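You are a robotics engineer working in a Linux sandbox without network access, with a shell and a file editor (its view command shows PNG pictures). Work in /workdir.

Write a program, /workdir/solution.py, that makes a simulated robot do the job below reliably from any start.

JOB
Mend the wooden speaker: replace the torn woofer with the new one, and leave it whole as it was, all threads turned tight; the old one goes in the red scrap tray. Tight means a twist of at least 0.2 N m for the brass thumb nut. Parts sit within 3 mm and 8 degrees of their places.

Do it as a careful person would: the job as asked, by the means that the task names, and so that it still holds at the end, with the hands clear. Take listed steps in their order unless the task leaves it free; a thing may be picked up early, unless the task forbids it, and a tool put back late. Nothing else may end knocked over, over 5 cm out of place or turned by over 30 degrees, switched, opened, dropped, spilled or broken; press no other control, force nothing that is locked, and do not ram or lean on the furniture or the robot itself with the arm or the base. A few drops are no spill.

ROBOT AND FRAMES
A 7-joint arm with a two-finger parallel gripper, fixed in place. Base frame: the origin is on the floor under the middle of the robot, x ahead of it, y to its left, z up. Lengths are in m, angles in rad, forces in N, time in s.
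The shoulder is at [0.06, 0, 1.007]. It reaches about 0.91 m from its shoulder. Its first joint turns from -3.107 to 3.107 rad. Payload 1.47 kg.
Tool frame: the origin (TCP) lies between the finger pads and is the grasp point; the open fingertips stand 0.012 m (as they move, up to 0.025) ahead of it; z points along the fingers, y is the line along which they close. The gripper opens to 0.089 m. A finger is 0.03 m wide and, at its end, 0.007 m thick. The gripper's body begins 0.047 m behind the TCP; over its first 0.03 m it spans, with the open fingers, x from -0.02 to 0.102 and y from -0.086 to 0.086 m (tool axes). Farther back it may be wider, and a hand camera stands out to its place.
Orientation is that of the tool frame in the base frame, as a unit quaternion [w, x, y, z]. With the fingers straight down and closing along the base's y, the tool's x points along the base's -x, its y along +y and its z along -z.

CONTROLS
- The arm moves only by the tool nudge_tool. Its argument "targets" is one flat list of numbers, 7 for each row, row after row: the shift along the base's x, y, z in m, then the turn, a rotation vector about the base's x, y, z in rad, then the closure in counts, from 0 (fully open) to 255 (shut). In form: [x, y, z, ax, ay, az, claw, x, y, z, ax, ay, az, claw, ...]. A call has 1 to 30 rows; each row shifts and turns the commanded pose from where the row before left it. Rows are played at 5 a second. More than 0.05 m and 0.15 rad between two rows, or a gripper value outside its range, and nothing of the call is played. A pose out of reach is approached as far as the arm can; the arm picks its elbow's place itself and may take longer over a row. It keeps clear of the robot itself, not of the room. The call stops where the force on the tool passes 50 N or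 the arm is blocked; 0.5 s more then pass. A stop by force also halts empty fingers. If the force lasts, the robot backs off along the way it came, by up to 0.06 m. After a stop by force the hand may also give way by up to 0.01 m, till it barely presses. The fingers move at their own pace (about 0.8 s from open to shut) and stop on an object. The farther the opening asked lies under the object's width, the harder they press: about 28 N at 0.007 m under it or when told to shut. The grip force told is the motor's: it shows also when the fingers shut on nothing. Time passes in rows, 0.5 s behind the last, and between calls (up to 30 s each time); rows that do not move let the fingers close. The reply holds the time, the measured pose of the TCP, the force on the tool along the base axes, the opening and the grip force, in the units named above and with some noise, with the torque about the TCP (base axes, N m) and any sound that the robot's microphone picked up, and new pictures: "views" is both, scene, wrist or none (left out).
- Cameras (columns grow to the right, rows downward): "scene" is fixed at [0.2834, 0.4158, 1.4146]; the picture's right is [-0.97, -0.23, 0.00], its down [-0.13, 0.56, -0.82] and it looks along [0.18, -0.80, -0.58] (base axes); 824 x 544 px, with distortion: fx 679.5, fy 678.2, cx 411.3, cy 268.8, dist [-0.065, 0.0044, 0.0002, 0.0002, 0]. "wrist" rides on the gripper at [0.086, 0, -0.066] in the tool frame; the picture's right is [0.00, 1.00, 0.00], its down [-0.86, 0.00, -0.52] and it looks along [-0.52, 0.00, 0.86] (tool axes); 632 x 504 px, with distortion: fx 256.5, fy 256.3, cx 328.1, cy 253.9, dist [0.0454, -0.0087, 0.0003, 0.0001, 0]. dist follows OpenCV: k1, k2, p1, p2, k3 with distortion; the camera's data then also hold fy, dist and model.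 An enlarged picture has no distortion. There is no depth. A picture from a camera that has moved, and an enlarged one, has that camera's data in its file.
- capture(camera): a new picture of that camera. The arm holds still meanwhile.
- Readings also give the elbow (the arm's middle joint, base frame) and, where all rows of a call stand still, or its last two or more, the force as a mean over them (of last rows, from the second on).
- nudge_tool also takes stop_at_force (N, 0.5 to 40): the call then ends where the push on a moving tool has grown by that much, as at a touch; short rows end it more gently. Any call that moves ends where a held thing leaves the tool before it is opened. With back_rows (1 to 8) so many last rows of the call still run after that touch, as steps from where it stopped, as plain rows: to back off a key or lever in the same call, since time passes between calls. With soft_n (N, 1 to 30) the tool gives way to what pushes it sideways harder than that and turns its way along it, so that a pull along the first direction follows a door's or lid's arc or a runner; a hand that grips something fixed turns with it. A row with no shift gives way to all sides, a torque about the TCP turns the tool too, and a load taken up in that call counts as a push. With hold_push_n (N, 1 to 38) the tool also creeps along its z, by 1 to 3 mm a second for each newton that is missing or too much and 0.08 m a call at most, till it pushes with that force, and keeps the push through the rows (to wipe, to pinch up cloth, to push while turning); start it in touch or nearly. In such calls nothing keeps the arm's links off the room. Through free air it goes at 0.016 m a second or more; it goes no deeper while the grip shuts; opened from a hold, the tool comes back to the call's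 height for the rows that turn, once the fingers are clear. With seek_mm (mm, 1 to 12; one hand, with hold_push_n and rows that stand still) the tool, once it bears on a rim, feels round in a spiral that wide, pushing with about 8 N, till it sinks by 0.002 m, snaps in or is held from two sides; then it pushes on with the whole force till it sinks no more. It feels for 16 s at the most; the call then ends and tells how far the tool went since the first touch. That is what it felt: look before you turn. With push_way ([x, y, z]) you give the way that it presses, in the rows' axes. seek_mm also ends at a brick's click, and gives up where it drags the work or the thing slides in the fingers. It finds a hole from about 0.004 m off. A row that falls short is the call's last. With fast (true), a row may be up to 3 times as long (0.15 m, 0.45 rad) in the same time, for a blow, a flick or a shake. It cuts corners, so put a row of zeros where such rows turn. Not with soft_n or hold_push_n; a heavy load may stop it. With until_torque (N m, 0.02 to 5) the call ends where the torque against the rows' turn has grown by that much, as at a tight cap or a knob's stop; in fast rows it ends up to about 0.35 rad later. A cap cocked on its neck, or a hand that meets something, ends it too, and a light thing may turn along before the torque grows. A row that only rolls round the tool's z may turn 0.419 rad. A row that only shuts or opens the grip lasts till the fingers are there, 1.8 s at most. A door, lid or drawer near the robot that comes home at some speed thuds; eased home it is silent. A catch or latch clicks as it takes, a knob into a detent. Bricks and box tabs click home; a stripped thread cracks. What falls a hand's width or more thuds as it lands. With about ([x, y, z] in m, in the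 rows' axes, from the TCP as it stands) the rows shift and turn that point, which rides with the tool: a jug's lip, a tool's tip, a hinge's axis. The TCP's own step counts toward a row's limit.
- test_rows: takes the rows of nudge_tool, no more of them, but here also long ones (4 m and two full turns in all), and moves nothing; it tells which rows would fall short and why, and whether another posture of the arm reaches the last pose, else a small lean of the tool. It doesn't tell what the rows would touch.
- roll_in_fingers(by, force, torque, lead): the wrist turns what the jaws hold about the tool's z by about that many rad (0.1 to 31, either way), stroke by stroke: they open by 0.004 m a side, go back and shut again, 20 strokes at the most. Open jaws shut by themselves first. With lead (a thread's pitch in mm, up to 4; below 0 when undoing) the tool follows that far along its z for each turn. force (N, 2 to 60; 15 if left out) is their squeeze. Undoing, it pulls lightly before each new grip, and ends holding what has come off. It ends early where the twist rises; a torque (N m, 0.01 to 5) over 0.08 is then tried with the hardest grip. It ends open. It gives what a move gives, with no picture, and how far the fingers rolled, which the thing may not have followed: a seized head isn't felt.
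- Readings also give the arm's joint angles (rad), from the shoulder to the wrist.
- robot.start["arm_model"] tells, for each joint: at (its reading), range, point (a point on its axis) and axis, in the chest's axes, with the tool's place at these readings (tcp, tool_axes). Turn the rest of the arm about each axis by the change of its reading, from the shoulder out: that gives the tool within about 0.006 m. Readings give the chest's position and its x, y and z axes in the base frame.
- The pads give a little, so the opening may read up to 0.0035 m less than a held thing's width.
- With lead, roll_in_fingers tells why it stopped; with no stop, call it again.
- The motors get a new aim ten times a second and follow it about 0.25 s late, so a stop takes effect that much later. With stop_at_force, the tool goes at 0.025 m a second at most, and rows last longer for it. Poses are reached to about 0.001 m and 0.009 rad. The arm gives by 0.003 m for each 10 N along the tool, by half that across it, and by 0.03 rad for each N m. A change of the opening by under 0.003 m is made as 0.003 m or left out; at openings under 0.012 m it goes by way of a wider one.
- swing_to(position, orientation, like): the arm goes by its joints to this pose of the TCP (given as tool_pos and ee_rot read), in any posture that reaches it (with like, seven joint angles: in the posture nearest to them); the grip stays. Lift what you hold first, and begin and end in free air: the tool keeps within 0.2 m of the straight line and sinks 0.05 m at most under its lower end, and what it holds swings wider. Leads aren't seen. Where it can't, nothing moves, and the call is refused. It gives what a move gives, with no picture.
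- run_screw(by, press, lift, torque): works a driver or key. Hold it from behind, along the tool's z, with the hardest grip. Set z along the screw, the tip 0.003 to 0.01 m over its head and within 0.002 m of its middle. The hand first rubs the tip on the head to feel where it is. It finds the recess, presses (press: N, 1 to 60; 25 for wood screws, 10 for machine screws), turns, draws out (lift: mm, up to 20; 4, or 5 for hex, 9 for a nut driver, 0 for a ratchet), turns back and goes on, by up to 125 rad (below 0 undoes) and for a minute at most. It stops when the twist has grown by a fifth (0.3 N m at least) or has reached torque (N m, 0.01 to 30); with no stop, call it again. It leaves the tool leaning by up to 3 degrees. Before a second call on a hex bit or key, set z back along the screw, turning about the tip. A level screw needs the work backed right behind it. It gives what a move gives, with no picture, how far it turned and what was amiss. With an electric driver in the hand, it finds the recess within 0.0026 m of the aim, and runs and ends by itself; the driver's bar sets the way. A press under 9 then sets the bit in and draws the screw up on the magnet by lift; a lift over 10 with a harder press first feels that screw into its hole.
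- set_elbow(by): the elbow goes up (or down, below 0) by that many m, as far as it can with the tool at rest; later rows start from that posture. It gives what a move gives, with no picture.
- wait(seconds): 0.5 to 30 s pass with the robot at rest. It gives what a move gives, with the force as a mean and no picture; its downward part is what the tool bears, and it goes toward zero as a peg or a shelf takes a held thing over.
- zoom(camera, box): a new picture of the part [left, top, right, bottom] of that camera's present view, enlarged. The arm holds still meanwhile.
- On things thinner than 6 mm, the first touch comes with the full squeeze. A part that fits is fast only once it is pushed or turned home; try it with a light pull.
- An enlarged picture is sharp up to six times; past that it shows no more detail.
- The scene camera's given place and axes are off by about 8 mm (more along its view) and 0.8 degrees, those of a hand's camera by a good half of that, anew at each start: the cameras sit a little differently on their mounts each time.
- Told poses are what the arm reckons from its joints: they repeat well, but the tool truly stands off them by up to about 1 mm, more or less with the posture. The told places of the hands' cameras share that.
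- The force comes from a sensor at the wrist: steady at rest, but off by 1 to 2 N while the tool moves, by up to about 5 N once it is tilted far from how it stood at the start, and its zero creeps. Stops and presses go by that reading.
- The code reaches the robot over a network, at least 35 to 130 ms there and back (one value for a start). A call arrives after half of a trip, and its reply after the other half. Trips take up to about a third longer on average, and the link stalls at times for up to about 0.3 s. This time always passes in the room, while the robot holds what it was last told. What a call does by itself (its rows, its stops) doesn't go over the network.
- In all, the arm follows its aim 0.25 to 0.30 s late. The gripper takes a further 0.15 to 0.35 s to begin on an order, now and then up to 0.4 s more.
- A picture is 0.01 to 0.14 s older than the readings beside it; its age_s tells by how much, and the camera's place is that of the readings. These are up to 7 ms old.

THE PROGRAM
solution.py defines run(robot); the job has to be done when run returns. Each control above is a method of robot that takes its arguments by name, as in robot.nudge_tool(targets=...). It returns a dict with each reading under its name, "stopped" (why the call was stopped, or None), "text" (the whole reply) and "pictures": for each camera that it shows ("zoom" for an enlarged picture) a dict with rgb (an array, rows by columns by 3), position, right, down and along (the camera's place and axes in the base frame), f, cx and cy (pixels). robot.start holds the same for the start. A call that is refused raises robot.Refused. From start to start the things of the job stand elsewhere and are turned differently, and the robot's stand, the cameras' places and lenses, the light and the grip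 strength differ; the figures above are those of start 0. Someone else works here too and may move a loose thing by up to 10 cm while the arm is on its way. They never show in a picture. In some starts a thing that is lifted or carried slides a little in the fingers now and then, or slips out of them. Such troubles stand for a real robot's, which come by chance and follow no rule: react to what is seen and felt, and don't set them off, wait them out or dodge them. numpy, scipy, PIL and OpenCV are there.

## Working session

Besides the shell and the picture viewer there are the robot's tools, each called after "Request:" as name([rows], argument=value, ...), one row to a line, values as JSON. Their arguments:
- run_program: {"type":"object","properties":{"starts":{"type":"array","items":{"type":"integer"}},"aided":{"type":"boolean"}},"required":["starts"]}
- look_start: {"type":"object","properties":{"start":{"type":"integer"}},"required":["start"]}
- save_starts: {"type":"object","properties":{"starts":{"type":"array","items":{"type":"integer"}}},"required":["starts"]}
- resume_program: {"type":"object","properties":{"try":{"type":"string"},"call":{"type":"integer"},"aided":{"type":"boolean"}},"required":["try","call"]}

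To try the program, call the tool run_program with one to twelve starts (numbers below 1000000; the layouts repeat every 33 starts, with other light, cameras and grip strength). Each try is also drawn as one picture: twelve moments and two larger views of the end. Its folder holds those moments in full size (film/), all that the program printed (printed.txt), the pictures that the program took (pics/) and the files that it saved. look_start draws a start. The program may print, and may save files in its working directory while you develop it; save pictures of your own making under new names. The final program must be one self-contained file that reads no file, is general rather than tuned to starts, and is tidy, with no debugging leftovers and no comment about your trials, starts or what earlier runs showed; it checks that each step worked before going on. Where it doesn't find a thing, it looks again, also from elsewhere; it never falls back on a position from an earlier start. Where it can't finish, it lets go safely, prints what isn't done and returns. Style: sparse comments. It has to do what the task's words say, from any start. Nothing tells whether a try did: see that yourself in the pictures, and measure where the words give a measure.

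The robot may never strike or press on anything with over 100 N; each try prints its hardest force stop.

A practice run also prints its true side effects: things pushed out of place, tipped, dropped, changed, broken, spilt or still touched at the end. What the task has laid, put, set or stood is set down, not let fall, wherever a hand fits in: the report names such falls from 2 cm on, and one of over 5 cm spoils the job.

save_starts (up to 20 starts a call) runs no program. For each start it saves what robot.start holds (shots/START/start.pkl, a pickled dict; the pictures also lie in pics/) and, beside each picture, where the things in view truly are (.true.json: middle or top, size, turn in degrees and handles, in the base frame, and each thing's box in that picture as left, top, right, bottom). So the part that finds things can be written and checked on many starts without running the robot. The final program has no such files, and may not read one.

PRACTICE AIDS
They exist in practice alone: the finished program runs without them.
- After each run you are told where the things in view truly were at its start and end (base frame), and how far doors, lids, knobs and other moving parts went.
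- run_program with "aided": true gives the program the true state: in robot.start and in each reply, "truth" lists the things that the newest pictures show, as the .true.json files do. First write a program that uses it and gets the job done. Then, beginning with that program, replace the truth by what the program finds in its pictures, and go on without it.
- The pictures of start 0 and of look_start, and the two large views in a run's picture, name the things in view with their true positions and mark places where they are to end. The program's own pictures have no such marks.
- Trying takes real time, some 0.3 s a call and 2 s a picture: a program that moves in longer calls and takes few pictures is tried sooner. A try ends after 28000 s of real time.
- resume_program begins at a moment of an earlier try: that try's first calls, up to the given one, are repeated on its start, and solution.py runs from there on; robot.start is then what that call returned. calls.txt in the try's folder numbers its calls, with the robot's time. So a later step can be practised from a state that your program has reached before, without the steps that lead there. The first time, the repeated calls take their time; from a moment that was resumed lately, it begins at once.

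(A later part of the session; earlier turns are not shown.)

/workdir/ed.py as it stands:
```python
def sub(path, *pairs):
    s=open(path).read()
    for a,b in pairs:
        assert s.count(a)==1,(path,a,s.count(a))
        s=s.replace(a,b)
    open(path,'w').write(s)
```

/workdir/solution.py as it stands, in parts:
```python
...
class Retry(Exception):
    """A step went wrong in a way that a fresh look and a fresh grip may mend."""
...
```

View /workdir/runs/040_start162/film.png

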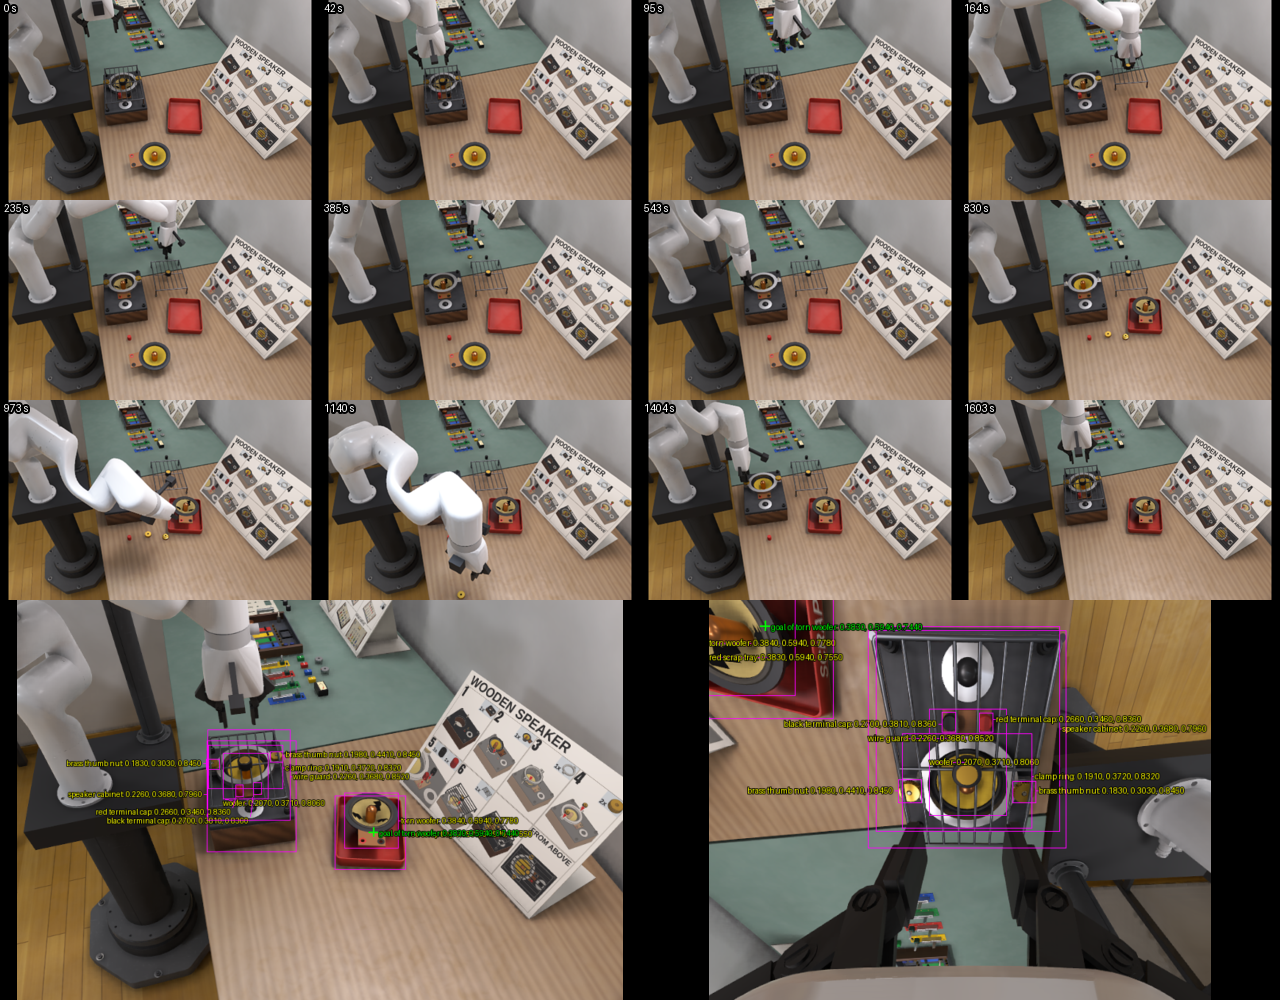

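```bash
cd /workdir && cat src/d_arm.py; cat src/z_dev.py; cat build.sh
```

```text
# ---------------------------------------------------------------- the arm

FULL_OPENING = 0.089
REACH = 0.642
ROLL_LIMIT = 2.7
SWEEP_LIMIT = 1.93          # beyond this bearing the folded arm meets the robot's own body


def wrist_of(T):
    return T[..., :3, 3] - 0.247 * T[..., :3, 2]


def stretch(T):
    """How far the arm has to stretch from the shoulder for this tool pose."""
    wrist = wrist_of(T) - SHOULDER
    along = (wrist * T[..., :3, 2]).sum(-1)
    return np.hypot(along, np.sqrt(np.maximum((wrist ** 2).sum(-1) - along ** 2, 0)) - 0.076)


def within_reach(T):
    while stretch(T) > REACH + 0.003 and radius(T[:3, 3]) > 0.3:
        T = moved_to(T, polar(radius(T[:3, 3]) - 0.002, bearing(T[:3, 3]), T[2, 3]))
    return T


def heading(T):
    return np.arctan2(T[..., 0, 1], -T[..., 1, 1])


def roll_of(T):
    """About the angle of the arm's last joint."""
    return wrap(bearing(T[..., :3, 3]) - heading(T))


def workable(T, lift):
    """Whether the hand can stand at T and go straight up from there."""
    lean, roll, wrist = np.hypot(T[..., 0, 2], T[..., 1, 2]), abs(roll_of(T)), wrist_of(T)
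    # Unless the hand leans sideways, the wrist's joint hangs under it.
    joint = wrist[..., 2] - 0.076 * lean * (abs(roll - 1.6) > 0.45)
    return ((np.maximum(stretch(T), stretch(raised(T, lift))) < REACH) & (roll < ROLL_LIMIT)
            & (radius(T[..., :3, 3]) > 0.3 + 0.25 * lean) & (joint > TABLE + 0.105)
            & (abs(bearing(wrist)) < SWEEP_LIMIT + np.interp(radius(wrist), (0.33, 0.55), (0, 0.35))))


def erect(T):
    """A steeply leaning hand stands up before it travels."""
    return within_reach(hand(T[:3, 3], heading(T))) if tilt_of(T) > 0.85 and radius(T[:3, 3]) < 0.75 else T


def between(A, B, share):
    return moved_to(frame(turn=share * turn_of(B @ inv(A))) @ A, A[:3, 3] + share * (B[:3, 3] - A[:3, 3]))


def straight(A, B, step):
    length, turn = np.linalg.norm(B[:3, 3] - A[:3, 3]), np.linalg.norm(turn_of(B @ inv(A)))
    n = int(max(1, np.ceil(length / step), np.ceil(turn / 0.13)))
    return [between(A, B, k / n) for k in range(1, n + 1)]


def arc(A, B, last_joint, step):
    """Poses from A to B round the shoulder, with the last joint kept in its range."""
    a, b = (np.array([radius(T[:3, 3]), bearing(T[:3, 3]), T[2, 3], roll_of(T),
                      *turn_of(inv(hand(T[:3, 3], heading(T))) @ T)]) for T in (A, B))
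    a[3] = last_joint + wrap(a[3] - last_joint)
    d = b - a
    length = np.linalg.norm([d[0], d[1] * max(a[0], b[0]), d[2]])
    turn = abs(d[1] - d[3]) + np.linalg.norm(d[4:])
    n = int(max(1, np.ceil(length / step), np.ceil(turn / 0.125)))
    steps = [a + d * k / n for k in range(1, n + 1)]
    return [within_reach(hand(polar(*s[:3]), s[1] - s[3]) @ frame(turn=s[4:])) for s in steps]


class Arm:
    def __init__(self, robot):
        self.robot = robot
        self.claw = 0.0
        self.heard = ""
        self.read(robot.start)

    def read(self, reply):
        w, x, y, z = reply["ee_rot"]
        self.tool = frame(reply["tool_pos"], Rotation.from_quat([x, y, z, w]).as_rotvec())
        self.force, self.torque, self.text = np.array(reply["ft_force"]), np.array(reply["torque"]), reply["text"]  #dbg
        self.opening = reply["gripper_width"]
        self.joints = np.array(reply["joint angles"])
        self.stopped = reply["stopped"] or ""
        self.heard += "".join(line for line in reply["text"].splitlines() if "heard" in line)
        return not self.stopped

    @property
    def height(self):
        return self.tool[2, 3]

    def play(self, rows, **options):
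        """Plays rows of shift and turn; False if the arm was stopped."""
        # The robot rounds each row to four places, so what is left over goes into the next.
        rows = np.diff(np.round(np.cumsum([np.zeros(6), *rows], 0), 4), axis=0)
        for first in range(0, len(rows), 30):
            targets = [float(v) for row in rows[first:first + 30] for v in (*row, self.claw)]
            if not self.read(self.robot.nudge_tool(targets=targets, **options)):
                return False
        return True

    def follow(self, poses, step=0.045, **options):
        rows, last = [], self.tool
        for pose in poses:
            for T in straight(last, pose, step):
                rows.append([*(T[:3, 3] - last[:3, 3]), *turn_of(T @ inv(last))])
                last = T
        return self.play(rows, **options)

    def move(self, T, step=0.04, **options):
        return self.follow([T], step, **options)

    def rise(self, dz, step=0.02, **options):
        return self.move(within_reach(raised(self.tool, dz)), step, **options)

    def is_at(self, T, distance, angle):
        return (np.linalg.norm((T[:3, 3] - self.tool[:3, 3]) * (1, 1, 0.5)) < distance
                and np.linalg.norm(turn_of(T @ inv(self.tool))) < angle)

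    def settle(self, T, distance=0.45 * MM):
        for share in (1.0, 0.7, 0.6, 0.5):
            if self.is_at(T, distance, 0.007):
                break
            self.move(between(self.tool, T, share), 0.015, stop_at_force=8)
        log('   settled', share, diff(T, self.tool))  #dbg

    def route(self, T, cruise, step):
        up, over = (within_reach(raised(P, max(0, cruise - P[2, 3]))) for P in (self.tool, T))
        return [up, erect(up), *arc(erect(up), erect(over), self.joints[6], step), over]

    def travel(self, T, cruise, step):
        """Up to the cruising height, across, and gently down to T."""
        way = self.route(T, cruise, step)
        over = way[-1]
        if not self.follow(way):
            return False
        if abs(self.joints[4]) > 0.3:
            self.read(self.robot.set_elbow(by=0.2))
        # Near the shoulder the first and third joints can wind up against each other.
        if abs(self.joints[2]) > 1.2 or not self.is_at(over, 0.02, 0.1):
            log('   off course', diff(over, self.tool), self.joints)  #dbg
            self.rise(0.05)
            self.swing(within_reach(raised(over, 0.05)))
            log('   swung', diff(over, self.tool), self.joints)  #dbg
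            if not (self.is_at(raised(over, 0.05), 0.05, 0.1) and self.move(over)):
                return False
        return over[2, 3] < T[2, 3] + MM or self.move(within_reach(T), 0.02, stop_at_force=7)

    def swing(self, T):
        x, y, z, w = Rotation.from_matrix(T[:3, :3]).as_quat()
        like = [bearing(T[:3, 3]), 0.0, 0.0, 1.6, 0.0, 1.2, roll_of(T)]
        try:
            return self.read(self.robot.swing_to(position=T[:3, 3].tolist(), orientation=[w, x, y, z],
                                                 like=[float(q) for q in like]))
        except self.robot.Refused:
            return False

    def set_claw(self, opening):
        """The opening for the moves to come."""
        self.claw = float(np.clip(255 * (1 - opening / FULL_OPENING), 0, 255))

    def grip(self, opening):
        self.set_claw(opening)
        return self.play([np.zeros(6)])

    def rest(self, seconds=0.5):
        return self.read(self.robot.wait(seconds=seconds))


import pickle, traceback, time
np.set_printoptions(precision=2, suppress=True, linewidth=200)
DEV = dict(calls=0, t=0.0, truth=None, views=[], n=0)
RESUME = None
STOP = None
DROPS = 0
def log(*a):
    with open('log.txt', 'a') as f: print('%4d %5.0f' % (DEV['calls'], DEV['t']), *a, file=f)
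def pp(T):
    return 'none' if T is None else '(%.4f %.4f %.4f y%.1f t%.1f)' % (*T[:3, 3], np.degrees(yaw_of(T)), np.degrees(tilt_of(T)))
def diff(A, B):
    if A is None or B is None: return 'none'
    D = inv(A) @ B
    return '[%.2f %.2f %.2f mm | %.1f %.1f %.1f deg]' % (*D[:3, 3] * 1000, *np.degrees(turn_of(D)))
def brief(arm):
    skip = ('tool_pos','ee_rot','joint angles','elbow','chest','joints allow','t:','ft_force','torque:','gripper_width','finger_force','mean force')
    txt = ' | '.join(l for l in arm.text.split('\n') if not l.startswith(skip))
    txt = txt.replace('the force on the tool changed by as much as was asked; the commanded pose now lies on the row\'s line, as far along as the tool got', 'FORCE')
    return 'w%.4f F%s T%s j7 %.2f %s' % (arm.opening, arm.force, arm.torque, arm.joints[6], txt + (' J%s' % arm.joints if tilt_of(arm.tool) > .85 else ''))
def truth(part, T):
    key = {'new woofer': 'woofer', 'cabinet': 'speaker cabinet', 'scrap tray': 'red scrap tray', 'red cap': 'red terminal cap', 'black cap': 'black terminal cap', 'thumb nut': 'brass thumb nut'}.get(part.name, part.name)
    L = [x for x in DEV['truth'] or [] if x['name'] == key and 'centre' in x]
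    if not L or T is None: return ''
    c = apply(T, (0.0165 if 'woofer' in key else 0, 0, part.size[2] / 2))
    x = min(L, key=lambda x: np.linalg.norm(c - x['centre']))
    return 'true-est %s yaw %.1f tilt %s' % ((x['centre'] - c) * 1000, np.degrees(wrap(np.radians(x['yaw']) - yaw_of(T))), x['tilt'])
def keep(reply, arm, mount):
    P = dict(next(iter(reply['pictures'].values())))
    P['rgb'] = cv2.imencode('.png', np.ascontiguousarray(P['rgb'], np.uint8))[1]
    job = DEV.get('job')
    P.update(tool=arm.tool, opening=arm.opening, mount=mount, call=DEV['calls'], truth=reply.get('truth'),
             held=job.held and job.held.name, hold=job.hold, cabinet=job.cabinet.pose)
    with open('views.pkl', 'ab') as f: pickle.dump(P, f)
def keepmap(chances):
    cv2.imwrite('chances%04d.png' % DEV['calls'], np.uint8(np.clip(chances[::-1] * 255, 0, 255)))
def inject(job, rng):
    plain = Arm.travel
    def travel(arm, T, cruise, pace):
        if not (DEV.get('drop') and job.held): return plain(arm, T, cruise, pace)
        DEV['drop'] = False
        rows, last = [], arm.tool
        for pose, step in [(P, 0.045) for P in arm.route(T, cruise, pace)] + [(T, 0.02)]:
            for P in straight(last, pose, step):
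                rows.append([*(P[:3, 3] - last[:3, 3]), *turn_of(P @ inv(last))]); last = P
        rows = [[0] * 6] * 2 + rows[:27]
        k = int(rng.integers(3, max(4, min(16, len(rows) - 2))))
        wide = 255 * (1 - (job.width + 0.008) / FULL_OPENING)
        arm.read(arm.robot.nudge_tool(targets=[float(v) for i, r in enumerate(rows[:k + 3]) for v in (*r, 255 if i < k else wide)]))
        arm.rest(1); arm.grip(0)
        log('DROP', job.held.name, k, len(rows), arm.tool[:3, 3] * 100)
        return False
    Arm.travel = travel
class Proxy:
    def __init__(s, robot): s.r = robot; s.start = robot.start; s.Refused = robot.Refused
    def __getattr__(s, name):
        def call(**k):
            DEV['calls'] += 1
            r = getattr(s.r, name)(**k)
            if 't' in r: DEV['t'] = r['t']
            if r.get('truth'): DEV['truth'] = r['truth']
            st = r.get('stopped') or ''
            heard = [l for l in r['text'].split('\n') if 'heard' in l]
            if heard or (st and 'as much as was asked' not in st): log('   !', name, st[:150], *heard)
            return r
        return call
def parts_of(job): return [job.cabinet, job.tray, job.torn, job.woofer, job.ring, job.guard, *job.nuts, *job.caps]
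def save_state(job, k):
    P = parts_of(job)
    S = dict(parts=[(p.pose, p.spot) for p in P], fitted=[P.index(p) for p in job.fitted], mount=job.eye.mount, claw=job.arm.claw,
             bench={a: b for a, b in job.bench.__dict__.items() if a not in ('things', 'grid', 'eye', 'cabinet', 'tray')} if job.bench else None, calls=DEV['calls'], start=job.arm.robot.start)
    pickle.dump(S, open('state%02d.pkl' % k, 'wb'))
def load_state(robot, path):
    S = pickle.load(open(path, 'rb'))
    robot.start = S['start']; job = Job(robot); P = parts_of(job)
    for p, (pose, spot) in zip(P, S['parts']): p.pose, p.spot = pose, spot
    job.fitted = [P[i] for i in S['fitted']]; job.eye.mount = S['mount']; job.arm.claw = S['claw']
    job.bench = Bench.__new__(Bench); job.bench.shunned = np.zeros(S['bench']['bare'].shape); job.bench.__dict__.update(S['bench']); job.bench.things, job.bench.eye, job.bench.cabinet, job.bench.tray = job.things, job.eye, job.cabinet, job.tray
    job.bench.grid = job.eye.top_view(job.eye.lens, job.eye.lens.rgb, np.array([*SHOULDER[:2], TABLE]), 0.95, CELL)[0]
    DEV['calls'] = S['calls']; job.arm.rest()
    return job
def run(robot):
    robot = Proxy(robot)
    first = 0
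    if RESUME: first = RESUME[1]; job = load_state(robot, '/workdir/runs/%s/state%02d.pkl' % RESUME)
    else: job = Job(robot)
    DEV['job'] = job
    rng = np.random.default_rng(int(robot.start['pictures']['wrist']['rgb'].astype(int).sum())); inject(job, rng)
    steps = [1, 2, 3, 4, 5, 6, 7, 8, 9, 10, 11, 15, 16, 17]; w = np.array([1, 1, 1, 3, 3, 1, 1, 1, 1, 2, 2, 1, 1, 1.0])
    drops = rng.choice(steps, DROPS, replace=False, p=w / w.sum()) if isinstance(DROPS, int) else DROPS
    try:
        for k, (step, *parts) in enumerate(job.steps()):
            if k < first: continue
            if k: save_state(job, k)
            if STOP is not None and k >= STOP: break
            DEV['drop'] = k in drops
            log('== step', k, step.__name__, *[p.name for p in parts])
            (job.attempt(step, *parts) if hasattr(job, 'attempt') else step(*parts))
        log('== end'); print('done')
    except Exception as e:
        log(traceback.format_exc()); print('FAILED', repr(e))
    if hasattr(job, 'withdraw') and STOP is None: job.withdraw()
#!/bin/bash
# build.sh final | dev [STOP] [run_folder step]
cd /workdir
if [ "$1" = final ]; then cat src/[a-y]_*.py | grep -v '#dbg$' > solution.py
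else cat src/[a-z]_*.py > solution.py
  [ -n "$2" ] && sed -i "s/^STOP = None/STOP = $2/" solution.py
  [ -n "$3" ] && sed -i "s/^RESUME = None/RESUME = ('$3', $4)/" solution.py
fi
python -m py_compile solution.py && wc -l solution.py
```

```bash
cd /workdir && sed -n 1,330p src/g_job.py
```

```text
# ---------------------------------------------------------------- the job

FOUND = 0.42
SEEN = 0.27
ROLL_STEP = 0.415
ROLL_STOP = 2.85
THREAD_TURNS = 6.3
TWIST = 0.32
SLACK = (0.0035, 0.012)     # by how much the fingers open wider than a part that lies astray
GIVE = 0.8 * MM             # how far the arm may yield to each newton


class Job:
    def __init__(self, robot):
        self.arm = Arm(robot)
        self.eye = Eye(self.arm)
        self.cabinet, self.tray = cabinet_part(), tray_part()
        self.torn, self.woofer = woofer_part("torn woofer"), woofer_part("new woofer")
        self.ring, self.guard = ring_part(), guard_part()
        self.nuts = [nut_part(side) for side in SIDES]
        self.caps = [cap_part("red", -1), cap_part("black", 1)]
        self.fitted = [self.torn, self.ring, *self.nuts, *self.caps, self.guard]
        self.things = [self.cabinet, self.tray, self.woofer, *self.fitted]
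        self.bench = None
        self.held = self.hold = self.astray = None
        self.width = self.opening = 0.0
        self.memories, self.tried, self.decoys = [], [], []
        self.random = np.random.default_rng(0)

    def steps(self):
        # Both nuts go on before either is tightened, or the ring tips up and jams.
        return [(self.survey, self.cabinet),
                *[(self.take_off, part) for part in (self.guard, *self.caps, *self.nuts, self.ring)],
                (self.scrap, self.torn),
                *[(self.put_on, part) for part in (self.woofer, self.ring, *self.nuts)],
                *[(self.tighten, nut) for nut in (self.nuts[1], *self.nuts)],
                *[(self.put_on, part) for part in (*self.caps, self.guard)]]

    def attempt(self, step, part):
        for tries in range(8):
            try:
                if tries:
                    self.recover(part, tries > 2)
                return step(part)
            except Retry as trouble:
                log('RETRY', trouble, brief(self.arm))  #dbg
                print(f"{trouble}; trying again")
        raise Unfinished("one step went wrong time after time")

    def recover(self, part, move):
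        safe = self.holding() and part not in self.fitted and not self.astray
        self.astray = None if safe or part is self.cabinet else self.held or self.astray or part
        self.empty_hand()
        if self.bench:
            self.locate(self.cabinet)
        if self.astray:
            self.retrieve(self.astray, move)
        self.astray = None

    def empty_hand(self):
        part = self.held
        if self.holding() and part not in self.fitted:
            self.arm.rise(part.mesh + 0.01, 4 * MM, stop_at_force=12)
            self.lay_aside(part)
        elif part:
            self.let_go()

    def withdraw(self):
        for _ in range(2):
            try:
                self.empty_hand()
            except (Retry, Unfinished):
                pass
        if self.held:
            self.lower(moved_to(self.arm.tool, (*self.arm.tool[:2, 3], TABLE + self.held.grip[2])), 4)
            self.let_go()
        self.arm.rise(max(0.0, TABLE + 0.26 - self.arm.height), 0.04)

    # ------------------------------------------------------------ getting about

    def cruise(self):
        """A height of the TCP at which the hand and what it holds pass over the speaker."""
        tallest = 0.14 if self.guard in self.fitted else self.cabinet.size[2]
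        if self.astray:
            tallest += 1.2 * self.astray.size[0]
        if not self.held:
            return TABLE + tallest + 0.047
        return TABLE + tallest + self.held.grip[2] + (0.012 if self.held.small else 0.02)

    def go(self, T):
        if not self.arm.travel(T, self.cruise(), 0.02 if self.held else 0.038):
            raise Retry("the hand was stopped on its way")

    def lower(self, T, force):
        """Straight down until the hand bears on something; tells how far above T that was."""
        arm, near, aim = self.arm, raised(T, 5 * MM), raised(T, -4 * MM - force * GIVE)
        if arm.height < near[2, 3] + MM or arm.move(near, 3 * MM, stop_at_force=force):
            if arm.move(aim, 1.5 * MM, stop_at_force=force):
                arm.rise(arm.height - aim[2, 3])
        log('lower', force, (arm.tool[:3, 3] - T[:3, 3]) * 1000, brief(arm))  #dbg
        return arm.height - T[2, 3]

    def viewpoint(self, place, size, yaw=None):
        T = hand((*place[:2], self.cruise()), bearing(place) if yaw is None else yaw)
        T = T @ frame((0.45 * min(size, 0.12) - 0.055, 0, 0))
        if workable(T, 0):
            return T
        if radius(place) < 0.5:
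            return hand(polar(max(radius(place), 0.33), bearing(place), self.cruise()), bearing(place))
        return within_reach(hand(polar(radius(place) - 0.12, bearing(place), self.cruise() + 0.03),
                                 bearing(place), 0.6))

    def look_at(self, part, margin=0.015):
        return self.eye.look(apply(part.pose, part.shape[:, :3]), margin)

    def look_round(self, part, place, size, points):
        """Three pictures of a place, from different sides that show as many of these points as can be."""
        tools = [within_reach(self.viewpoint(place, size, bearing(place) + turn) @ frame((x, y, 0)))
                 for turn, x, y in self.random.uniform((-2.4, -0.04, -0.07), (2.4, 0.045, 0.07), (80, 3))]
        tools = [T for T in tools if radius(T[:3, 3]) > 0.31]
        cameras = (np.array(tools) @ self.eye.mount)[:, :3, 3]
        sight = np.array([self.bench.in_sight(part, points[:60], camera) for camera in cameras])
        wanted, away, views = np.ones(sight.shape[1]), 0.16, []
        for _ in range(3):
            best = np.argmax((sight @ wanted + 0.05 * wanted.sum()) * away)
            wanted[sight[best]] *= 0.5
            away = np.minimum(away, np.linalg.norm(cameras - cameras[best], axis=1))
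            self.go(tools[best])
            self.arm.rest()
            views.append(self.bench.shade(self.eye.look(circle(*place, size, 12)[:, :3], 0.4 * size), part))
        return views

    def remember(self, view):
        """Keeps a picture, and where things stood in it, to compare with later."""
        self.memories.append((view, [thing.pose for thing in self.things]))
        del self.memories[5:-2]

    def revisit(self, view):
        self.arm.set_claw(view.opening)
        self.go(view.tool)
        self.arm.settle(view.tool, MM)
        return self.eye.look()

    # ------------------------------------------------------------ the cabinet

    def seat(self, part):
        return self.cabinet.pose @ part.seat

    def place_cabinet(self, T):
        self.cabinet.pose = level(*T[:2, 3], TABLE, yaw_of(T))
        for part in self.fitted:
            part.pose = self.seat(part) @ part.off

    def set_on_cabinet(self, part, T):
        part.pose, part.off = T, inv(self.seat(part)) @ T
        if part not in self.fitted:
            self.fitted.append(part)

    def bore(self):
        filled = self.torn in self.fitted or self.woofer in self.fitted
        return circle(BORE, 0, 0.0843, 0.04, 60) if filled else circle(BORE, 0, 0.082, 0.0468, 60)

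    def speaker(self):
        """The cabinet with what is on it, as one thing to look for."""
        shapes = [self.cabinet.shape]
        if self.ring in self.fitted:
            shapes += [circle(BORE, 0, 0.098, r, 70) for r in self.ring.rings[1]]
        else:
            shapes.append(self.bore())
        if self.guard in self.fitted:
            shapes.append(circle(0, 0, 0.14, 0.011, 36))
        return replace(self.cabinet, shape=join(*shapes))

    def marks(self):
        """The sharp edges by which the cabinet's place is measured."""
        shapes = [circle(*TWEETER, 0.026, 48), circle(*TWEETER, 0.0123, 20), self.bore()]
        shapes += [circle(a * 0.107, b * 0.072, 0.092, 0.0032, 10) for a in SIDES for b in SIDES
                   if self.guard not in self.fitted]
        for nut in self.nuts:
            x, y, z = nut.seat[:3, 3]
            bare = join(rod((x, y, z + 0.002), (x, y, 0.111), 8, 0.003), circle(x, y, 0.113, 0.002, 10))
            shapes.append(placed(nut.seat @ nut.off, nut.shape) if nut in self.fitted else bare)
        return join(*shapes)

    def measure_cabinet(self, view, T):
        return self.eye.refine([view], self.marks(), T, (MM, MM, 0.3 * MM, 0, 0, 0.01), np.array([1.5, 0.8, 0.6]) * MM)

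    # ------------------------------------------------------------ finding

    def sweep(self, bearings, reach=0.43):
        views = []
        for angle in sorted(set(np.clip(bearings, -SWEEP_LIMIT, SWEEP_LIMIT)),
                            reverse=bool(bearing(self.arm.tool[:3, 3]) > np.mean(bearings))):
            self.go(hand(polar(reach, angle, TABLE + 0.34), angle, 0.72))
            views.append(self.eye.look())
        return views

    def search(self, view, part, near, span):
        """A part's best pose and score on the bench, away from the things that it could be taken for."""
        if part is self.tray:
            return self.eye.search_tray(view, part, near, span)
        if part is self.cabinet:
            return self.eye.search(view, self.speaker(), near, span)
        others = [other for other in self.things if other is not part and other.pose is not None
                  and (other is self.cabinet or other.size == part.size)]
        return self.eye.search(view, part, near, span, count=6 if part.repeat else 20, barred=lambda T: any(
            footprint(other, other.pose, T[:3, 3], 0) for other in others))

    def spot_in(self, views, part, errors=(0,)):
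        T, score = best_of(self.search(view, part, polar(0.6, bearing(view.tool[:3, 3]), TABLE + dz), 0.45)
                           for view in views for dz in errors)
        log('spot_in', part.name, pp(T), round(score, 2))  #dbg
        return level(*T[:2, 3], TABLE, yaw_of(T)) if score > FOUND else None

    def survey(self, cabinet):
        arm, scene = self.arm, self.arm.robot.start["pictures"]["scene"]
        eye, way = np.array(scene["position"]), np.array(scene["along"])
        middle, here = bearing(eye + way * (TABLE - eye[2]) / way[2]), bearing(arm.tool[:3, 3])
        arm.rise(max(0.0, TABLE + 0.3 - arm.height))
        arm.swing(hand(polar(0.43, here, TABLE + 0.34), here, 0.72))
        views, missing, measured = [], "the speaker", False
        for offsets, reach in (((-1, -0.5, 0, 0.5, 1), 0.43), ((-1.45, -0.25, 0.75, 1.45), 0.38),
                               ((-2, -0.75, 0.25, 1.25, 2), 0.5)):
            views += self.sweep(middle + np.array(offsets), reach)
            if not measured:
                cabinet.pose = self.spot_in(views, cabinet, np.arange(-2, 3) * 5 * MM)
                measured = cabinet.pose is not None and self.calibrate()
            if not measured:
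                continue
            for view in views:
                view.mask(self.eye.mount)
            self.tray.pose, self.woofer.pose = self.spot_in(views, self.tray), self.spot_in(views, self.woofer)
            if self.tray.pose is None or self.woofer.pose is None:
                missing = "the scrap tray" if self.tray.pose is None else "the new woofer"
                continue
            self.bench = Bench(self.eye, views, cabinet, self.tray, self.things)
            if any(self.plan_spots(margin) for margin in (MARGINS[:1] if len(views) <= 5 else MARGINS)):
                for view in views:
                    self.remember(view)
                return
            missing = "room to lay the parts aside"
        raise Unfinished(missing + " was not found")

    def calibrate(self):
        speaker, sightings = self.speaker(), []
        for k, roll in enumerate((-0.8, -2.3, 2.3, 0.8)):
            place = speaker.pose[:3, 3]
            T = hand((*place[:2], TABLE + 0.215), bearing(place) - roll) @ frame((0, 0.035 * (-1) ** k, 0))
            self.go(within_reach(T))
            self.arm.rest()
            view = self.look_at(speaker, 0.02)
            T, score = best_of(self.eye.search(view, speaker, place + (0, 0, dz), 0.13)
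                               for dz in np.arange(-4, 5) * 4 * MM)
            log('calib view', pp(T), round(score, 2), self.arm.joints)  #dbg
            if score > FOUND:
                T = self.eye.refine([view], speaker.shape, T, [5 * MM] * 3 + [0.01] * 3, np.array([3, 2, 1]) * MM)
                speaker.pose = level(*T[:2, 3], TABLE, yaw_of(T))
                sightings = [(v, P) for v, P in sightings if gap(P, T) < 0.04] + [(view, T)]
        if len(sightings) < 3:
            return False
        shape = join(self.marks(), placed(self.guard.seat, self.guard.shape),
                     *[circle(BORE, 0, 0.098, r, 70) for r in self.ring.rings[1]])
        self.place_cabinet(self.eye.calibrate(shape, sightings))
        for view, _ in sightings:  #dbg
            log('residual', diff(self.cabinet.pose, self.measure_cabinet(view, self.cabinet.pose)))  #dbg
        return True

    def locate(self, part, yaw=None):
        """Looks closely at a thing that stands on the bench, and hunts for it if it has gone."""
        for misses in range(8):
            self.go(self.viewpoint(part.pose[:3, 3], part.size[0], yaw))
            self.arm.rest()
            view, old = self.look_at(part, 0.02), part.pose
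            T, score = self.search(view, part, (*old[:2, 3], TABLE), 0.025)
            log('locate', part.name, pp(T), round(score, 2), diff(old, T), truth(part, T))  #dbg
            if score < (SEEN if part.small else FOUND):
                if part.width:
                    raise Retry(f"the {part.name} is not where it was")
                self.hunt(part, misses)
                continue
            T = level(*T[:2, 3], TABLE, yaw_of(T))
            if part is self.cabinet:
                T = self.measure_cabinet(view, T)
                log('   cabinet', diff(old, T))  #dbg
                if apart(part, old, T) > MM:
                    self.place_cabinet(T)
            else:
                part.pose = part.least_turned(T, old)
            if gap(old, T) < (3 * MM if part is self.cabinet else 0.012):
                if not self.astray:
                    self.remember(self.eye.look())
                return
        raise Unfinished(f"the {part.name} was not found")

    def hunt(self, part, round_):
        """Searches the bench round the place where a thing was last seen, from several sides."""
        place = part.pose[:3, 3]
        for out, side in ((0, 0), (0, 0.14), (0, -0.14), (-0.14, 0), (0.14, 0))[round_ % 3:]:
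            r, angle = radius(place) + out, bearing(place) + side / radius(place)
            self.go(within_reach(hand(polar(max(r - 0.14, 0.32), angle, TABLE + 0.2 + part.size[0]), angle, 0.45)))
            self.arm.rest()
            T, score = self.search(self.eye.look(), part, polar(r, angle, TABLE), 0.17)
            log('hunt', part.name, pp(T), round(score, 2), truth(part, T))  #dbg
            if score > FOUND:
                part.pose = level(*T[:2, 3], TABLE, yaw_of(T))
                if part is self.cabinet:
                    self.place_cabinet(T)
                return
        raise Unfinished(f"the {part.name} was not found")

    # ------------------------------------------------------------ room for the parts

    def plan_spots(self, margin):
        """Sets room aside for each part that will have to stand on the bench."""
        parts = [self.guard, self.ring, self.woofer, *self.nuts, *self.caps]
        for part in parts:
            part.spot = None
        for part in parts:
            grip = self.choose_grip(part)[0] if part is self.woofer else self.seat_grip(part)
            if part is not self.woofer or grip is not None and tilt_of(grip) > 0.01:
                part.spot = self.bench.find_spot(part, [grip], self.seat(part) @ grip, margin)
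                log('spot', part.name, pp(part.spot), margin)  #dbg
                if part.spot is None:
                    return False
        return True

    def free_spot(self, part, grip, near, later=()):
        """A spot that suits this grip and, if that can be, the later ones."""
```

```bash
cd /workdir && python - <<'E'
from ed import sub
sub('src/g_job.py', ('''raise Retry("the hand was stopped on its way")''', '''raise Retry(f"the hand was stopped on its way ({self.arm.stopped or 'it fell short'})")'''))
E
bash build.sh final && python lint.py && diff solution.py final_040.py; sed -n 330,760p src/g_job.py
```

```text
1932 solution.py
0 triple blanks
1240c1240
<             raise Retry(f"the hand was stopped on its way ({self.arm.stopped or 'it fell short'})")
---
>             raise Retry("the hand was stopped on its way")
        """A spot that suits this grip and, if that can be, the later ones."""
        spots = (self.bench.find_spot(part, [grip, *later[:count]], near, margin, heed)
                 for count in sorted({len(later), 0}, reverse=True) for heed in (True, False) for margin in MARGINS)
        return next((spot for spot in spots if spot is not None), None)

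    def lay_aside(self, part):
        """Puts the held part on a free spot, as nearly upright as the hand can turn it; tells whether it stands."""
        grips = [inv(self.hold)]
        stands = not part.small or (tilt_of(grips[0]) < 0.5 and self.hold[2, 2] < 0
                                   and self.hold[0, 2] > LEANS[0]
                                   and apply(grips[0], hand_points(self.width))[:, 2].min() > -MM)
        if not stands:
            self.bench.shun(part, part.pose)
            under, price = part.landings(np.array(grips))
            grips = [hand(-under[k, 0], 0, LEANS[k]) for k in np.argsort(price[:, 0])]
        for grip in grips:
            # A part that is going to topple will have to be taken again, with the hand facing its top.
            x, y, z = (grip @ self.hold)[:3, 2]
            later = [hand((0, 0, FINGER), np.arctan2(y, x) + 0.25 * side) for side in SIDES if z < np.cos(TOPPLE)]
            spot = self.free_spot(part, grip, self.seat(part) @ grip if stands else self.arm.tool, later)
            if spot is not None:
                break
        else:
            raise Unfinished(f"there is no room to put the {part.name} down")
        log('aside', part.name, pp(spot), pp(spot @ grip), round(float(roll_of(spot @ grip)), 2), stands)  #dbg
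        try:
            self.set_down(spot, None if stands else grip)
        except Retry:
            if self.holding():
                self.bench.shun(part, spot)
            raise
        part.spot = None
        return stands

    # ------------------------------------------------------------ gripping

    def seat_grip(self, part):
        for grip in part.grips():
            if workable(self.seat(part) @ grip, part.mesh + 0.02):
                return grip
        raise Unfinished(f"the place of the {part.name} is out of reach")

    def choose_grip(self, part, goals=(), lift=0.03):
        """A grip, the pose to take the part in and the goal for it, with the most room for the hand."""
        seated = part in self.fitted
        options, least = [], None
        for rank, grip in enumerate(part.grips()):
            if least is not None and tilt_of(grip) > least + 0.01:
                break
            for goal in [T for T in goals if workable(T @ grip, lift)] if goals else [None]:
                for turned, pose in enumerate([part.pose] if seated else part.alike(part.pose)):
                    if workable(pose @ grip, 0.03 + part.mesh * seated):
                        least = tilt_of(grip)
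                        ends = [T @ grip for T in (pose, goal) if T is not None]
                        cost = 0.1 * rank + 0.05 * abs(roll_of(ends[0]) - roll_of(ends[-1]))
                        cost += 0.15 * part.repeat * turned + 2000 * sum(self.bench.crowding(T, part) for T in ends)
                        options.append((cost, grip, pose, goal))
        return min(options, key=lambda option: option[0])[1:] if options else (None, None, None)

    def holding(self):
        return bool(self.held) and (-3 if self.held.small else -5) < (self.arm.opening - self.width) / MM < 4

    def grasp(self, part, grip):
        arm = self.arm
        arm.set_claw(part.opening)
        self.go(raised(part.pose @ grip, 0.03))
        arm.settle(raised(part.pose @ grip, 0.03), 0.8 * MM)
        view = self.look_at(part)
        T, score = self.eye.track([view], part, part.pose, (5 * MM, 5 * MM, 0.3 * MM, 0, 0, 0.05 * bool(part.repeat)))
        log('last look', part.name, diff(part.pose, T), round(score, 2), truth(part, T))  #dbg
        if score < SEEN or gap(T, part.pose) > 4 * MM:
            raise Retry(f"the {part.name} is not where it was")
        if part not in self.fitted:
            part.pose = moved_to(T, (*T[:2, 3], part.pose[2, 3]))
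        arm.settle(raised(part.pose @ grip, 0.03), 0.8 * MM)
        self.close_on(part, part.pose @ grip, part.width)

    def close_on(self, part, tool, width):
        arm, start = self.arm, self.arm.tool
        self.width, self.opening = width, arm.opening
        if arm.move(tool, 4 * MM, stop_at_force=5):
            arm.settle(tool, 0.6 * MM)
        elif not arm.is_at(tool, 1.5 * MM, 0.03):
            arm.move(start, 0.01)
            raise Retry(f"the fingers met something over the {part.name}")
        arm.grip(0)
        self.held, self.hold = part, inv(arm.tool) @ part.pose
        log('grasp', part.name, diff(tool, arm.tool), round(tilt_of(tool), 2), brief(arm))  #dbg
        if not self.holding():
            raise Retry(f"the fingers missed the {part.name}")
        if part not in self.fitted:
            centre = (0, 0, part.size[2] / 2) if part.small else apply(inv(part.pose) @ tool, (0, 0, 0.018))
            self.hold = frame((0, -apply(self.hold, centre)[1], 0)) @ self.hold

    def lift(self, height):
        arm, part = self.arm, self.held
        freed = arm.rise(min(height, 0.012), 2 * MM) and self.holding()
        log('lift', brief(arm))  #dbg
        if freed and part in self.fitted:
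            self.fitted.remove(part)
        if not (freed and (height < 0.014 or arm.rise(height - 0.012, 6 * MM)) and self.holding()):
            raise Retry(f"the {part.name} did not come along")

    def check_hold(self):
        """Measures how the part sits in the fingers; tells by how much that has changed."""
        arm, part = self.arm, self.held
        if not self.holding():
            raise Retry(f"the {part.name} has slipped out of the fingers")
        old = part.pose = arm.tool @ self.hold
        view = self.look_at(part)
        sizes = (8 * MM, MM, 8 * MM, 0.03, 0.2, 0.1) if part.repeat else (6 * MM, 0.5 * MM, 6 * MM, 0, 0.15, 0)
        T, score = self.eye.track([view], part, old, sizes, arm.tool @ frame((0, 0, 0.015)))
        change = apart(part, old, T)
        log('hold', part.name, diff(old, T), round(score, 2), round(self.eye.score([view], part.shape, old), 2), truth(part, T))  #dbg
        if score < SEEN or not part.repeat and change < 1.5 * MM:
            return 0.0
        self.hold = inv(view.tool) @ T
        return change

    def is_fast(self):
        """Tries the gripped part with a light pull."""
        arm, bottom = self.arm, self.arm.tool
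        arm.rise(4 * MM + 4 * GIVE, MM, stop_at_force=4)
        fast = self.holding() and arm.height < bottom[2, 3] + 3 * MM
        log('pull', fast, diff(bottom, arm.tool), brief(arm))  #dbg
        if fast:
            arm.move(bottom)
        return fast

    def let_go(self):
        arm, part = self.arm, self.held
        if part not in self.fitted:
            T = arm.tool @ self.hold
            part.pose = level(*T[:2, 3], TABLE, yaw_of(T))
        arm.grip(self.opening)
        self.held = None
        arm.rise(0.03, 0.01)

    def set_down(self, goal, grip=None):
        """Sets the held part down by the given grip, or else as it is seen to sit in the fingers."""
        part, over = self.held, raised(goal, 0.04)
        self.go(over @ (inv(self.hold) if grip is None else grip))
        if grip is None:
            if self.check_hold() > 1.5 * MM:
                self.arm.settle(over @ inv(self.hold), MM)
            grip = inv(self.hold)
        short = self.lower(goal @ grip, 3.5)
        if not self.holding() or not -4 * MM < short < 6 * MM:
            raise Retry(f"the {part.name} did not come down where it should")
        self.let_go()
        part.pose = goal

    # ------------------------------------------------------------ parts that have gone astray

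    def seek(self, part):
        """Finds a part wherever and however it lies: at its last place, else where pictures have changed."""
        bench, last = self.bench, apply(part.pose, part.middle())
        span = 0.04 if part.small else 0.13
        found = [self.examine(part, last, span)]
        if found[0][1] < FOUND:
            chances = bench.chances(part, [(view, poses, self.revisit(view)) for view, poses in self.memories])
            merit = chances / (0.25 + np.linalg.norm((bench.grid - last)[..., :2], axis=2))
            keepmap(chances)  #dbg
            bonus = 0.2 * ndimage.maximum_filter(chances, 5) - 0.03
            for _ in range(16):
                rated = [(T, score + bonus[bench.cells(apply(T, part.middle()))]) for T, score in found if score]
                if best_of(rated)[1] > FOUND:
                    break
                place = bench.grid.reshape(-1, 3)[np.argmax(merit)]
                log('   try', place * 100, round(chances.ravel()[np.argmax(merit)], 2))  #dbg
                merit[abs(bench.grid - place).max(2) < 0.85 * span] = 0
                found.append(self.examine(part, place, span))
            found = rated
        T, score = best_of(found)
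        log('sought', round(score, 2))  #dbg
        if score < SEEN:
            raise Unfinished(f"the {part.name} was not found")
        axis = T[:3, 2]
        unspun = level(*T[:3, 3], np.arctan2(axis[1], axis[0])) @ frame(turn=(0, np.arccos(min(axis[2], 1)), 0))
        part.pose = unspun if part.small else part.least_turned(T, part.pose)

    def examine(self, part, place, span):
        """The best pose for a part round a place, and its rating after a second set of pictures."""
        bench, whole, views, poses = self.bench, part.from_any_side(), [], []
        middles = rests = bench.resting_places(part, place, span + 0.01, self.random)
        place = np.array([*place[:2], bench.terrain(place, part) + part.middle()[2]])
        for _ in range(2):
            views = self.look_round(part, place, max(span, 0.04) + part.size[0], middles) + views
            poses += self.eye.scan(views, whole, middles, bench.besides(part), self.random)
            T, score = self.eye.confirm(views, whole, poses)
            log('examine', part.name, np.array(place) * 100, pp(T), T is not None and round(T[2, 2], 2), round(score, 2), truth(part, T))  #dbg
            if score < 0.2:
                return None, 0.0
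            place, span = apply(T, part.middle()), 0.004 + 0.15 * part.size[0]
            if bench.taken(part, place) or np.linalg.norm(rests - place, axis=1).min() > span:
                return None, 0.0
            middles, poses = place + self.random.uniform(-span, span, (3000, 3)), [T]
        score += 0.07 * (gap(T, self.seat(part)) < 3 * MM and T[2, 2] > 0.97)
        return T, score - 0.08 * sum(np.linalg.norm(place - decoy) < 0.012 for decoy in self.decoys)

    def over_seat(self, part):
        """Counts a part as fitted if it has stayed on its seat or come back onto it."""
        off = inv(self.seat(part)) @ part.least_turned(part.pose, self.seat(part))
        if part.small and off[2, 2] > 0.97 and np.linalg.norm(off[:2, 3]) < 3 * MM:
            off = frame((0, 0, max(off[2, 3], 0)))
        play = min(3 * MM + 0.1 * part.mesh, part.size[0] / 3)
        if off[2, 3] < part.mesh and apart(part, off, frame((0, 0, off[2, 3]))) < play:
            self.set_on_cabinet(part, self.seat(part) @ off)
        elif part in self.fitted:
            self.fitted.remove(part)
        return part in self.fitted

    def rate_grips(self, part, choices):
        """Grips on a part that lies anyhow; those cost least that are clear of things and fit to stand it up."""
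        grips, widths, bites = part.odd_grips(choices[:, :6])
        tools, costs = part.pose @ grips, np.full(len(grips), np.inf)
        openings = widths + np.interp(choices[:, 6], (-1, 1), SLACK)
        ok = workable(tools, 0.04) & (tools[:, 2, 2] < -0.4)
        costs[ok] = (part.landings(grips[ok])[1].min(0) + tilt_of(tools[ok]) ** 2 + 12 * np.exp(-bites[ok] / 0.003)
                     + 2 * self.bench.clash(tools[ok], openings[ok], self.things)
                     + 2 * self.bench.clash(tools[ok], widths[ok], self.bench.besides(part)))
        for tried in self.tried:
            costs += 4 * (np.linalg.norm((tools - tried)[:, :3, :3], axis=(1, 2)) < 0.5)
        return costs, tools, widths, openings

    def odd_grip(self, part):
        choices = self.random.uniform(-1, 1, (20000, 7))
        for kept, spread in ((200, 0.1), (80, 0.06), (30, 0.03), (10, 0.015)):
            best = choices[np.argsort(self.rate_grips(part, choices)[0])[:kept]]
            steps = self.random.normal(0, spread, (3000 // kept, kept, 7)) * (0.5, 0.5, 4, 3, 3, 0, 4)
            choices = np.clip(np.vstack([best, *(best + steps)]), -1, 1)
        costs, tools, widths, openings = self.rate_grips(part, choices)
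        best = np.argmin(costs)
        if costs[best] > 100:
            raise Unfinished(f"the {part.name} lies where the fingers cannot get at it")
        log('odd grip', pp(tools[best]), 'landing %.2f w %.4f bite %.1f cost %.1f' % (part.landings(inv(part.pose) @ tools[[best]])[1].min(), widths[best], part.odd_grips(choices[[best], :6])[2][0] * 1000, costs[best]), 'slack %.1f' % ((openings - widths)[best] * 1000), apply(inv(tools[best]) @ part.pose, part.middle()) * 1000, self.bench.clash(tools[[best]], openings[best], self.things), self.bench.clash(tools[[best]], widths[best], self.bench.besides(part)))  #dbg
        return tools[best], widths[best], openings[best]

    def stand_up(self, part):
        """Moves a part to a free spot, turned as far upright as the hand can; tells whether that is enough."""
        arm = self.arm
        tool, width, opening = self.odd_grip(part)
        self.tried.append(tool)
        way = part.pose[:3, 2] if not part.small else np.array([0, 0, 1.0])
        way = way - tool[:3, 1] * (way @ tool[:3, 1])
        arm.set_claw(opening)
        self.go(frame(0.035 * way) @ tool)
        arm.settle(frame(0.035 * way) @ tool, 0.8 * MM)
        self.decoys.append(apply(part.pose, part.middle()))
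        self.close_on(part, tool, width)
        if not arm.rise(0.03, 3 * MM, stop_at_force=9):
            self.let_go()
            raise Retry(f"the {part.name} is caught")
        self.tried, self.decoys = [], []
        return self.lay_aside(part)

    def stands_free(self, part):
        bench = self.bench
        grip, pose, _ = self.choose_grip(part, [self.seat(part)], part.mesh + 0.02)
        return (grip is not None and not bench.reserved(part, 0.04)[bench.cells(pose[:3, 3])]
                and bench.clash(np.array([pose @ grip]), part.opening + 0.01, bench.besides(part))[0] < 0.5)

    def retrieve(self, part, move):
        """Sees to it that a part is on its seat, or else stands free on the bench; if asked, on another spot."""
        for _ in range(6):
            self.seek(part)
            if self.over_seat(part):
                return
            if part.pose[2, 2] > (0.99 if part.small else 0.999) and part.pose[2, 3] < TABLE + 3 * MM:
                part.pose = level(*part.pose[:2, 3], TABLE, yaw_of(part.pose))
                if not part.small or not move and self.stands_free(part):
                    return
            place = part.pose[:3, 3]
            over = [thing for thing in (self.guard, self.woofer) if footprint(thing, thing.pose, place, 0.01)]
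            if part.small and over and place[2] < TABLE + 0.03:
                self.fetch(over[0])
                self.lay_aside(over[0])
            elif self.stand_up(part):
                return
        raise Retry(f"the {part.name} does not stay upright")

    # ------------------------------------------------------------ threads

    def wind_back(self, nut, way, stop):
        """Opens the fingers and turns the wrist against this way, as far as the stop."""
        self.arm.set_claw(nut.opening)
        count = int((stop - way * self.arm.joints[6]) / ROLL_STEP)
        self.arm.play([np.zeros(6)] * 3 + [(0, 0, 0, 0, 0, -way * ROLL_STEP)] * count)

    def spin(self, nut, way, turns, **options):
        """Turns the gripped nut stroke by stroke, following its thread; way 1 undoes."""
        arm, angle = self.arm, 2 * np.pi * turns
        floor = self.seat(nut)[2, 3] + nut.grip[2] - MM
        while angle > ROLL_STEP:
            if ROLL_STOP + way * arm.joints[6] < min(angle, 2.0):
                self.wind_back(nut, way, ROLL_STOP)
                arm.grip(0)
            if not self.holding():
                raise Retry("the fingers lost a thumb nut")
            before = arm.joints[6]
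            climb = way * ROLL_STEP * PITCH / (2 * np.pi) * (way > 0 or arm.height > floor)
            count = int(min(ROLL_STOP + way * before, angle) / ROLL_STEP)
            arm.play([(0, 0, climb, 0, 0, way * ROLL_STEP)] * count, **options)
            log('   stroke', count, arm.tool[:3, 3] * 1000, brief(arm))  #dbg
            turned = way * (before - arm.joints[6])
            if arm.stopped or turned < 0.1:
                return
            angle -= turned

    def unscrew(self, nut):
        for turns in (THREAD_TURNS + 0.7 - nut.off[2, 3] / PITCH, 1.5, 1.5, 3):
            self.spin(nut, 1, turns)
            if not self.is_fast():
                return
        raise Retry("a thumb nut does not come off")

    def run_down(self, nut):
        """Starts the nut on its thread and leaves it a turn short of the ring."""
        arm = self.arm
        axis = self.seat(nut)[:3, 3]
        if np.linalg.norm(arm.tool[:2, 3] - axis[:2]) > 1.3 * MM or tilt_of(arm.tool) > 0.03:
            arm.grip(nut.opening)
            arm.settle(hand(axis + (0, 0, THREAD_TURNS * PITCH + nut.grip[2]), heading(arm.tool)))
            arm.grip(0)
        self.spin(nut, -1, THREAD_TURNS - 1, until_torque=0.15)
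        if not self.is_fast():
            raise Retry("a thumb nut did not take its thread")

    def tighten(self, nut):
        arm = self.arm
        if nut not in self.fitted or nut.off[2, 3] > 3 * MM:
            self.put_on(nut)
        self.grasp(nut, self.seat_grip(nut))
        for _ in range(3):
            arm.read(arm.robot.roll_in_fingers(by=12, lead=PITCH / MM, force=30, torque=TWIST))
            log('tighten', arm.tool[:3, 3] * 1000, brief(arm))  #dbg
            if "torque asked" in arm.stopped:
                self.let_go()
                return self.inspect(nut)
            self.wind_back(nut, -1, 0.5)
            arm.settle(hand(self.seat(nut)[:3, 3] + nut.grip, heading(arm.tool)))
            arm.grip(0)
            if not self.is_fast():
                break
        raise Retry("a thumb nut does not come tight")

    # ------------------------------------------------------------ taking apart

    def pull_out(self, part, grip):
        self.grasp(part, grip)
        if part in self.nuts:
            self.unscrew(part)
        self.lift(max(0.005, (self.seat(part) @ grip)[2, 3] + part.mesh + 0.01 - self.arm.height)
                  if part in self.fitted else 0.02)

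    def take_off(self, part):
        if part not in self.fitted:
            return self.locate(part)
        self.locate(self.cabinet, heading(part.pose @ self.seat_grip(part)))
        self.pull_out(part, self.seat_grip(part))
        self.lay_aside(part)

    def scrap(self, part):
        tray = self.tray
        self.locate(tray)
        goals = [T @ level(-0.0165, 0, TRAY_FLOOR) for T in tray.alike(tray.pose)]
        self.locate(self.cabinet if part in self.fitted else part)
        grip, pose, goal = self.choose_grip(part, goals, 0.04)
        if grip is None:
            raise Unfinished("the scrap tray is out of reach")
        part.pose = pose
        self.pull_out(part, grip)
        self.set_down(goal)
        self.locate(part)
        self.locate(tray)
        if not footprint(tray, tray.pose, part.pose[:3, 3], -0.03):
            raise Retry(f"the {part.name} is not in the tray")

    # ------------------------------------------------------------ putting together

    def fetch(self, part):
        """Takes a part in a grip that suits its place; one that is too far for that is brought nearer first."""
        for _ in range(3):
            grip, pose, _ = self.choose_grip(part, [self.seat(part)], part.mesh + 0.02)
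            self.locate(part, None if grip is None else heading(pose @ grip))
            grip, pose, _ = self.choose_grip(part, [self.seat(part)], part.mesh + 0.02)
            suits = grip is not None and tilt_of(grip) < tilt_of(self.seat_grip(part)) + 0.06
            if not suits:
                other, other_pose, _ = self.choose_grip(part)
                if other is not None and self.free_spot(part, other, other_pose @ other) is not None:
                    grip, pose = other, other_pose
                else:
                    suits = True
            if grip is None:
                break
            part.pose = pose
            self.grasp(part, grip)
            self.lift(0.02)
            if suits:
                return
            self.lay_aside(part)
        raise Unfinished(f"the {part.name} is out of reach")

    def hover(self, part, seat):
        """Holds the part just over its posts, studs or sockets, as it truly sits in the fingers."""
        for _ in range(3):
            self.arm.settle(raised(seat, part.mesh + 0.008) @ inv(self.hold), 0.8 * MM)
            if self.check_hold() < 1.5 * MM:
                break
        self.arm.settle(raised(seat, part.mesh + 0.003) @ inv(self.hold))

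    def press(self, part, home):
        """Pushes a part home; tells whether it got there."""
        if not part.snaps:
            return -3 * MM < self.lower(home, part.push) < 2 * MM
        self.arm.heard = ""
        for force in (part.push, part.push + 8):
            self.lower(home, force)
            if "snap" in self.arm.heard:
                return True
        return self.arm.height < home[2, 3] + MM and self.is_fast()

    def insert(self, part):
        arm = self.arm
        stop = THREAD_TURNS * PITCH * (part in self.nuts)
        self.go(raised(self.seat(part), part.mesh + 0.01) @ inv(self.hold))
        for shift in [(0, 0, 0)] * 2 + list(circle(0, 0, 0, 1.3 * MM, 5)[:, :3]):
            seat = self.seat(part) @ frame(shift)
            self.hover(part, seat)
            home = raised(seat, stop) @ inv(self.hold)
            short = self.lower(home, 4)
```

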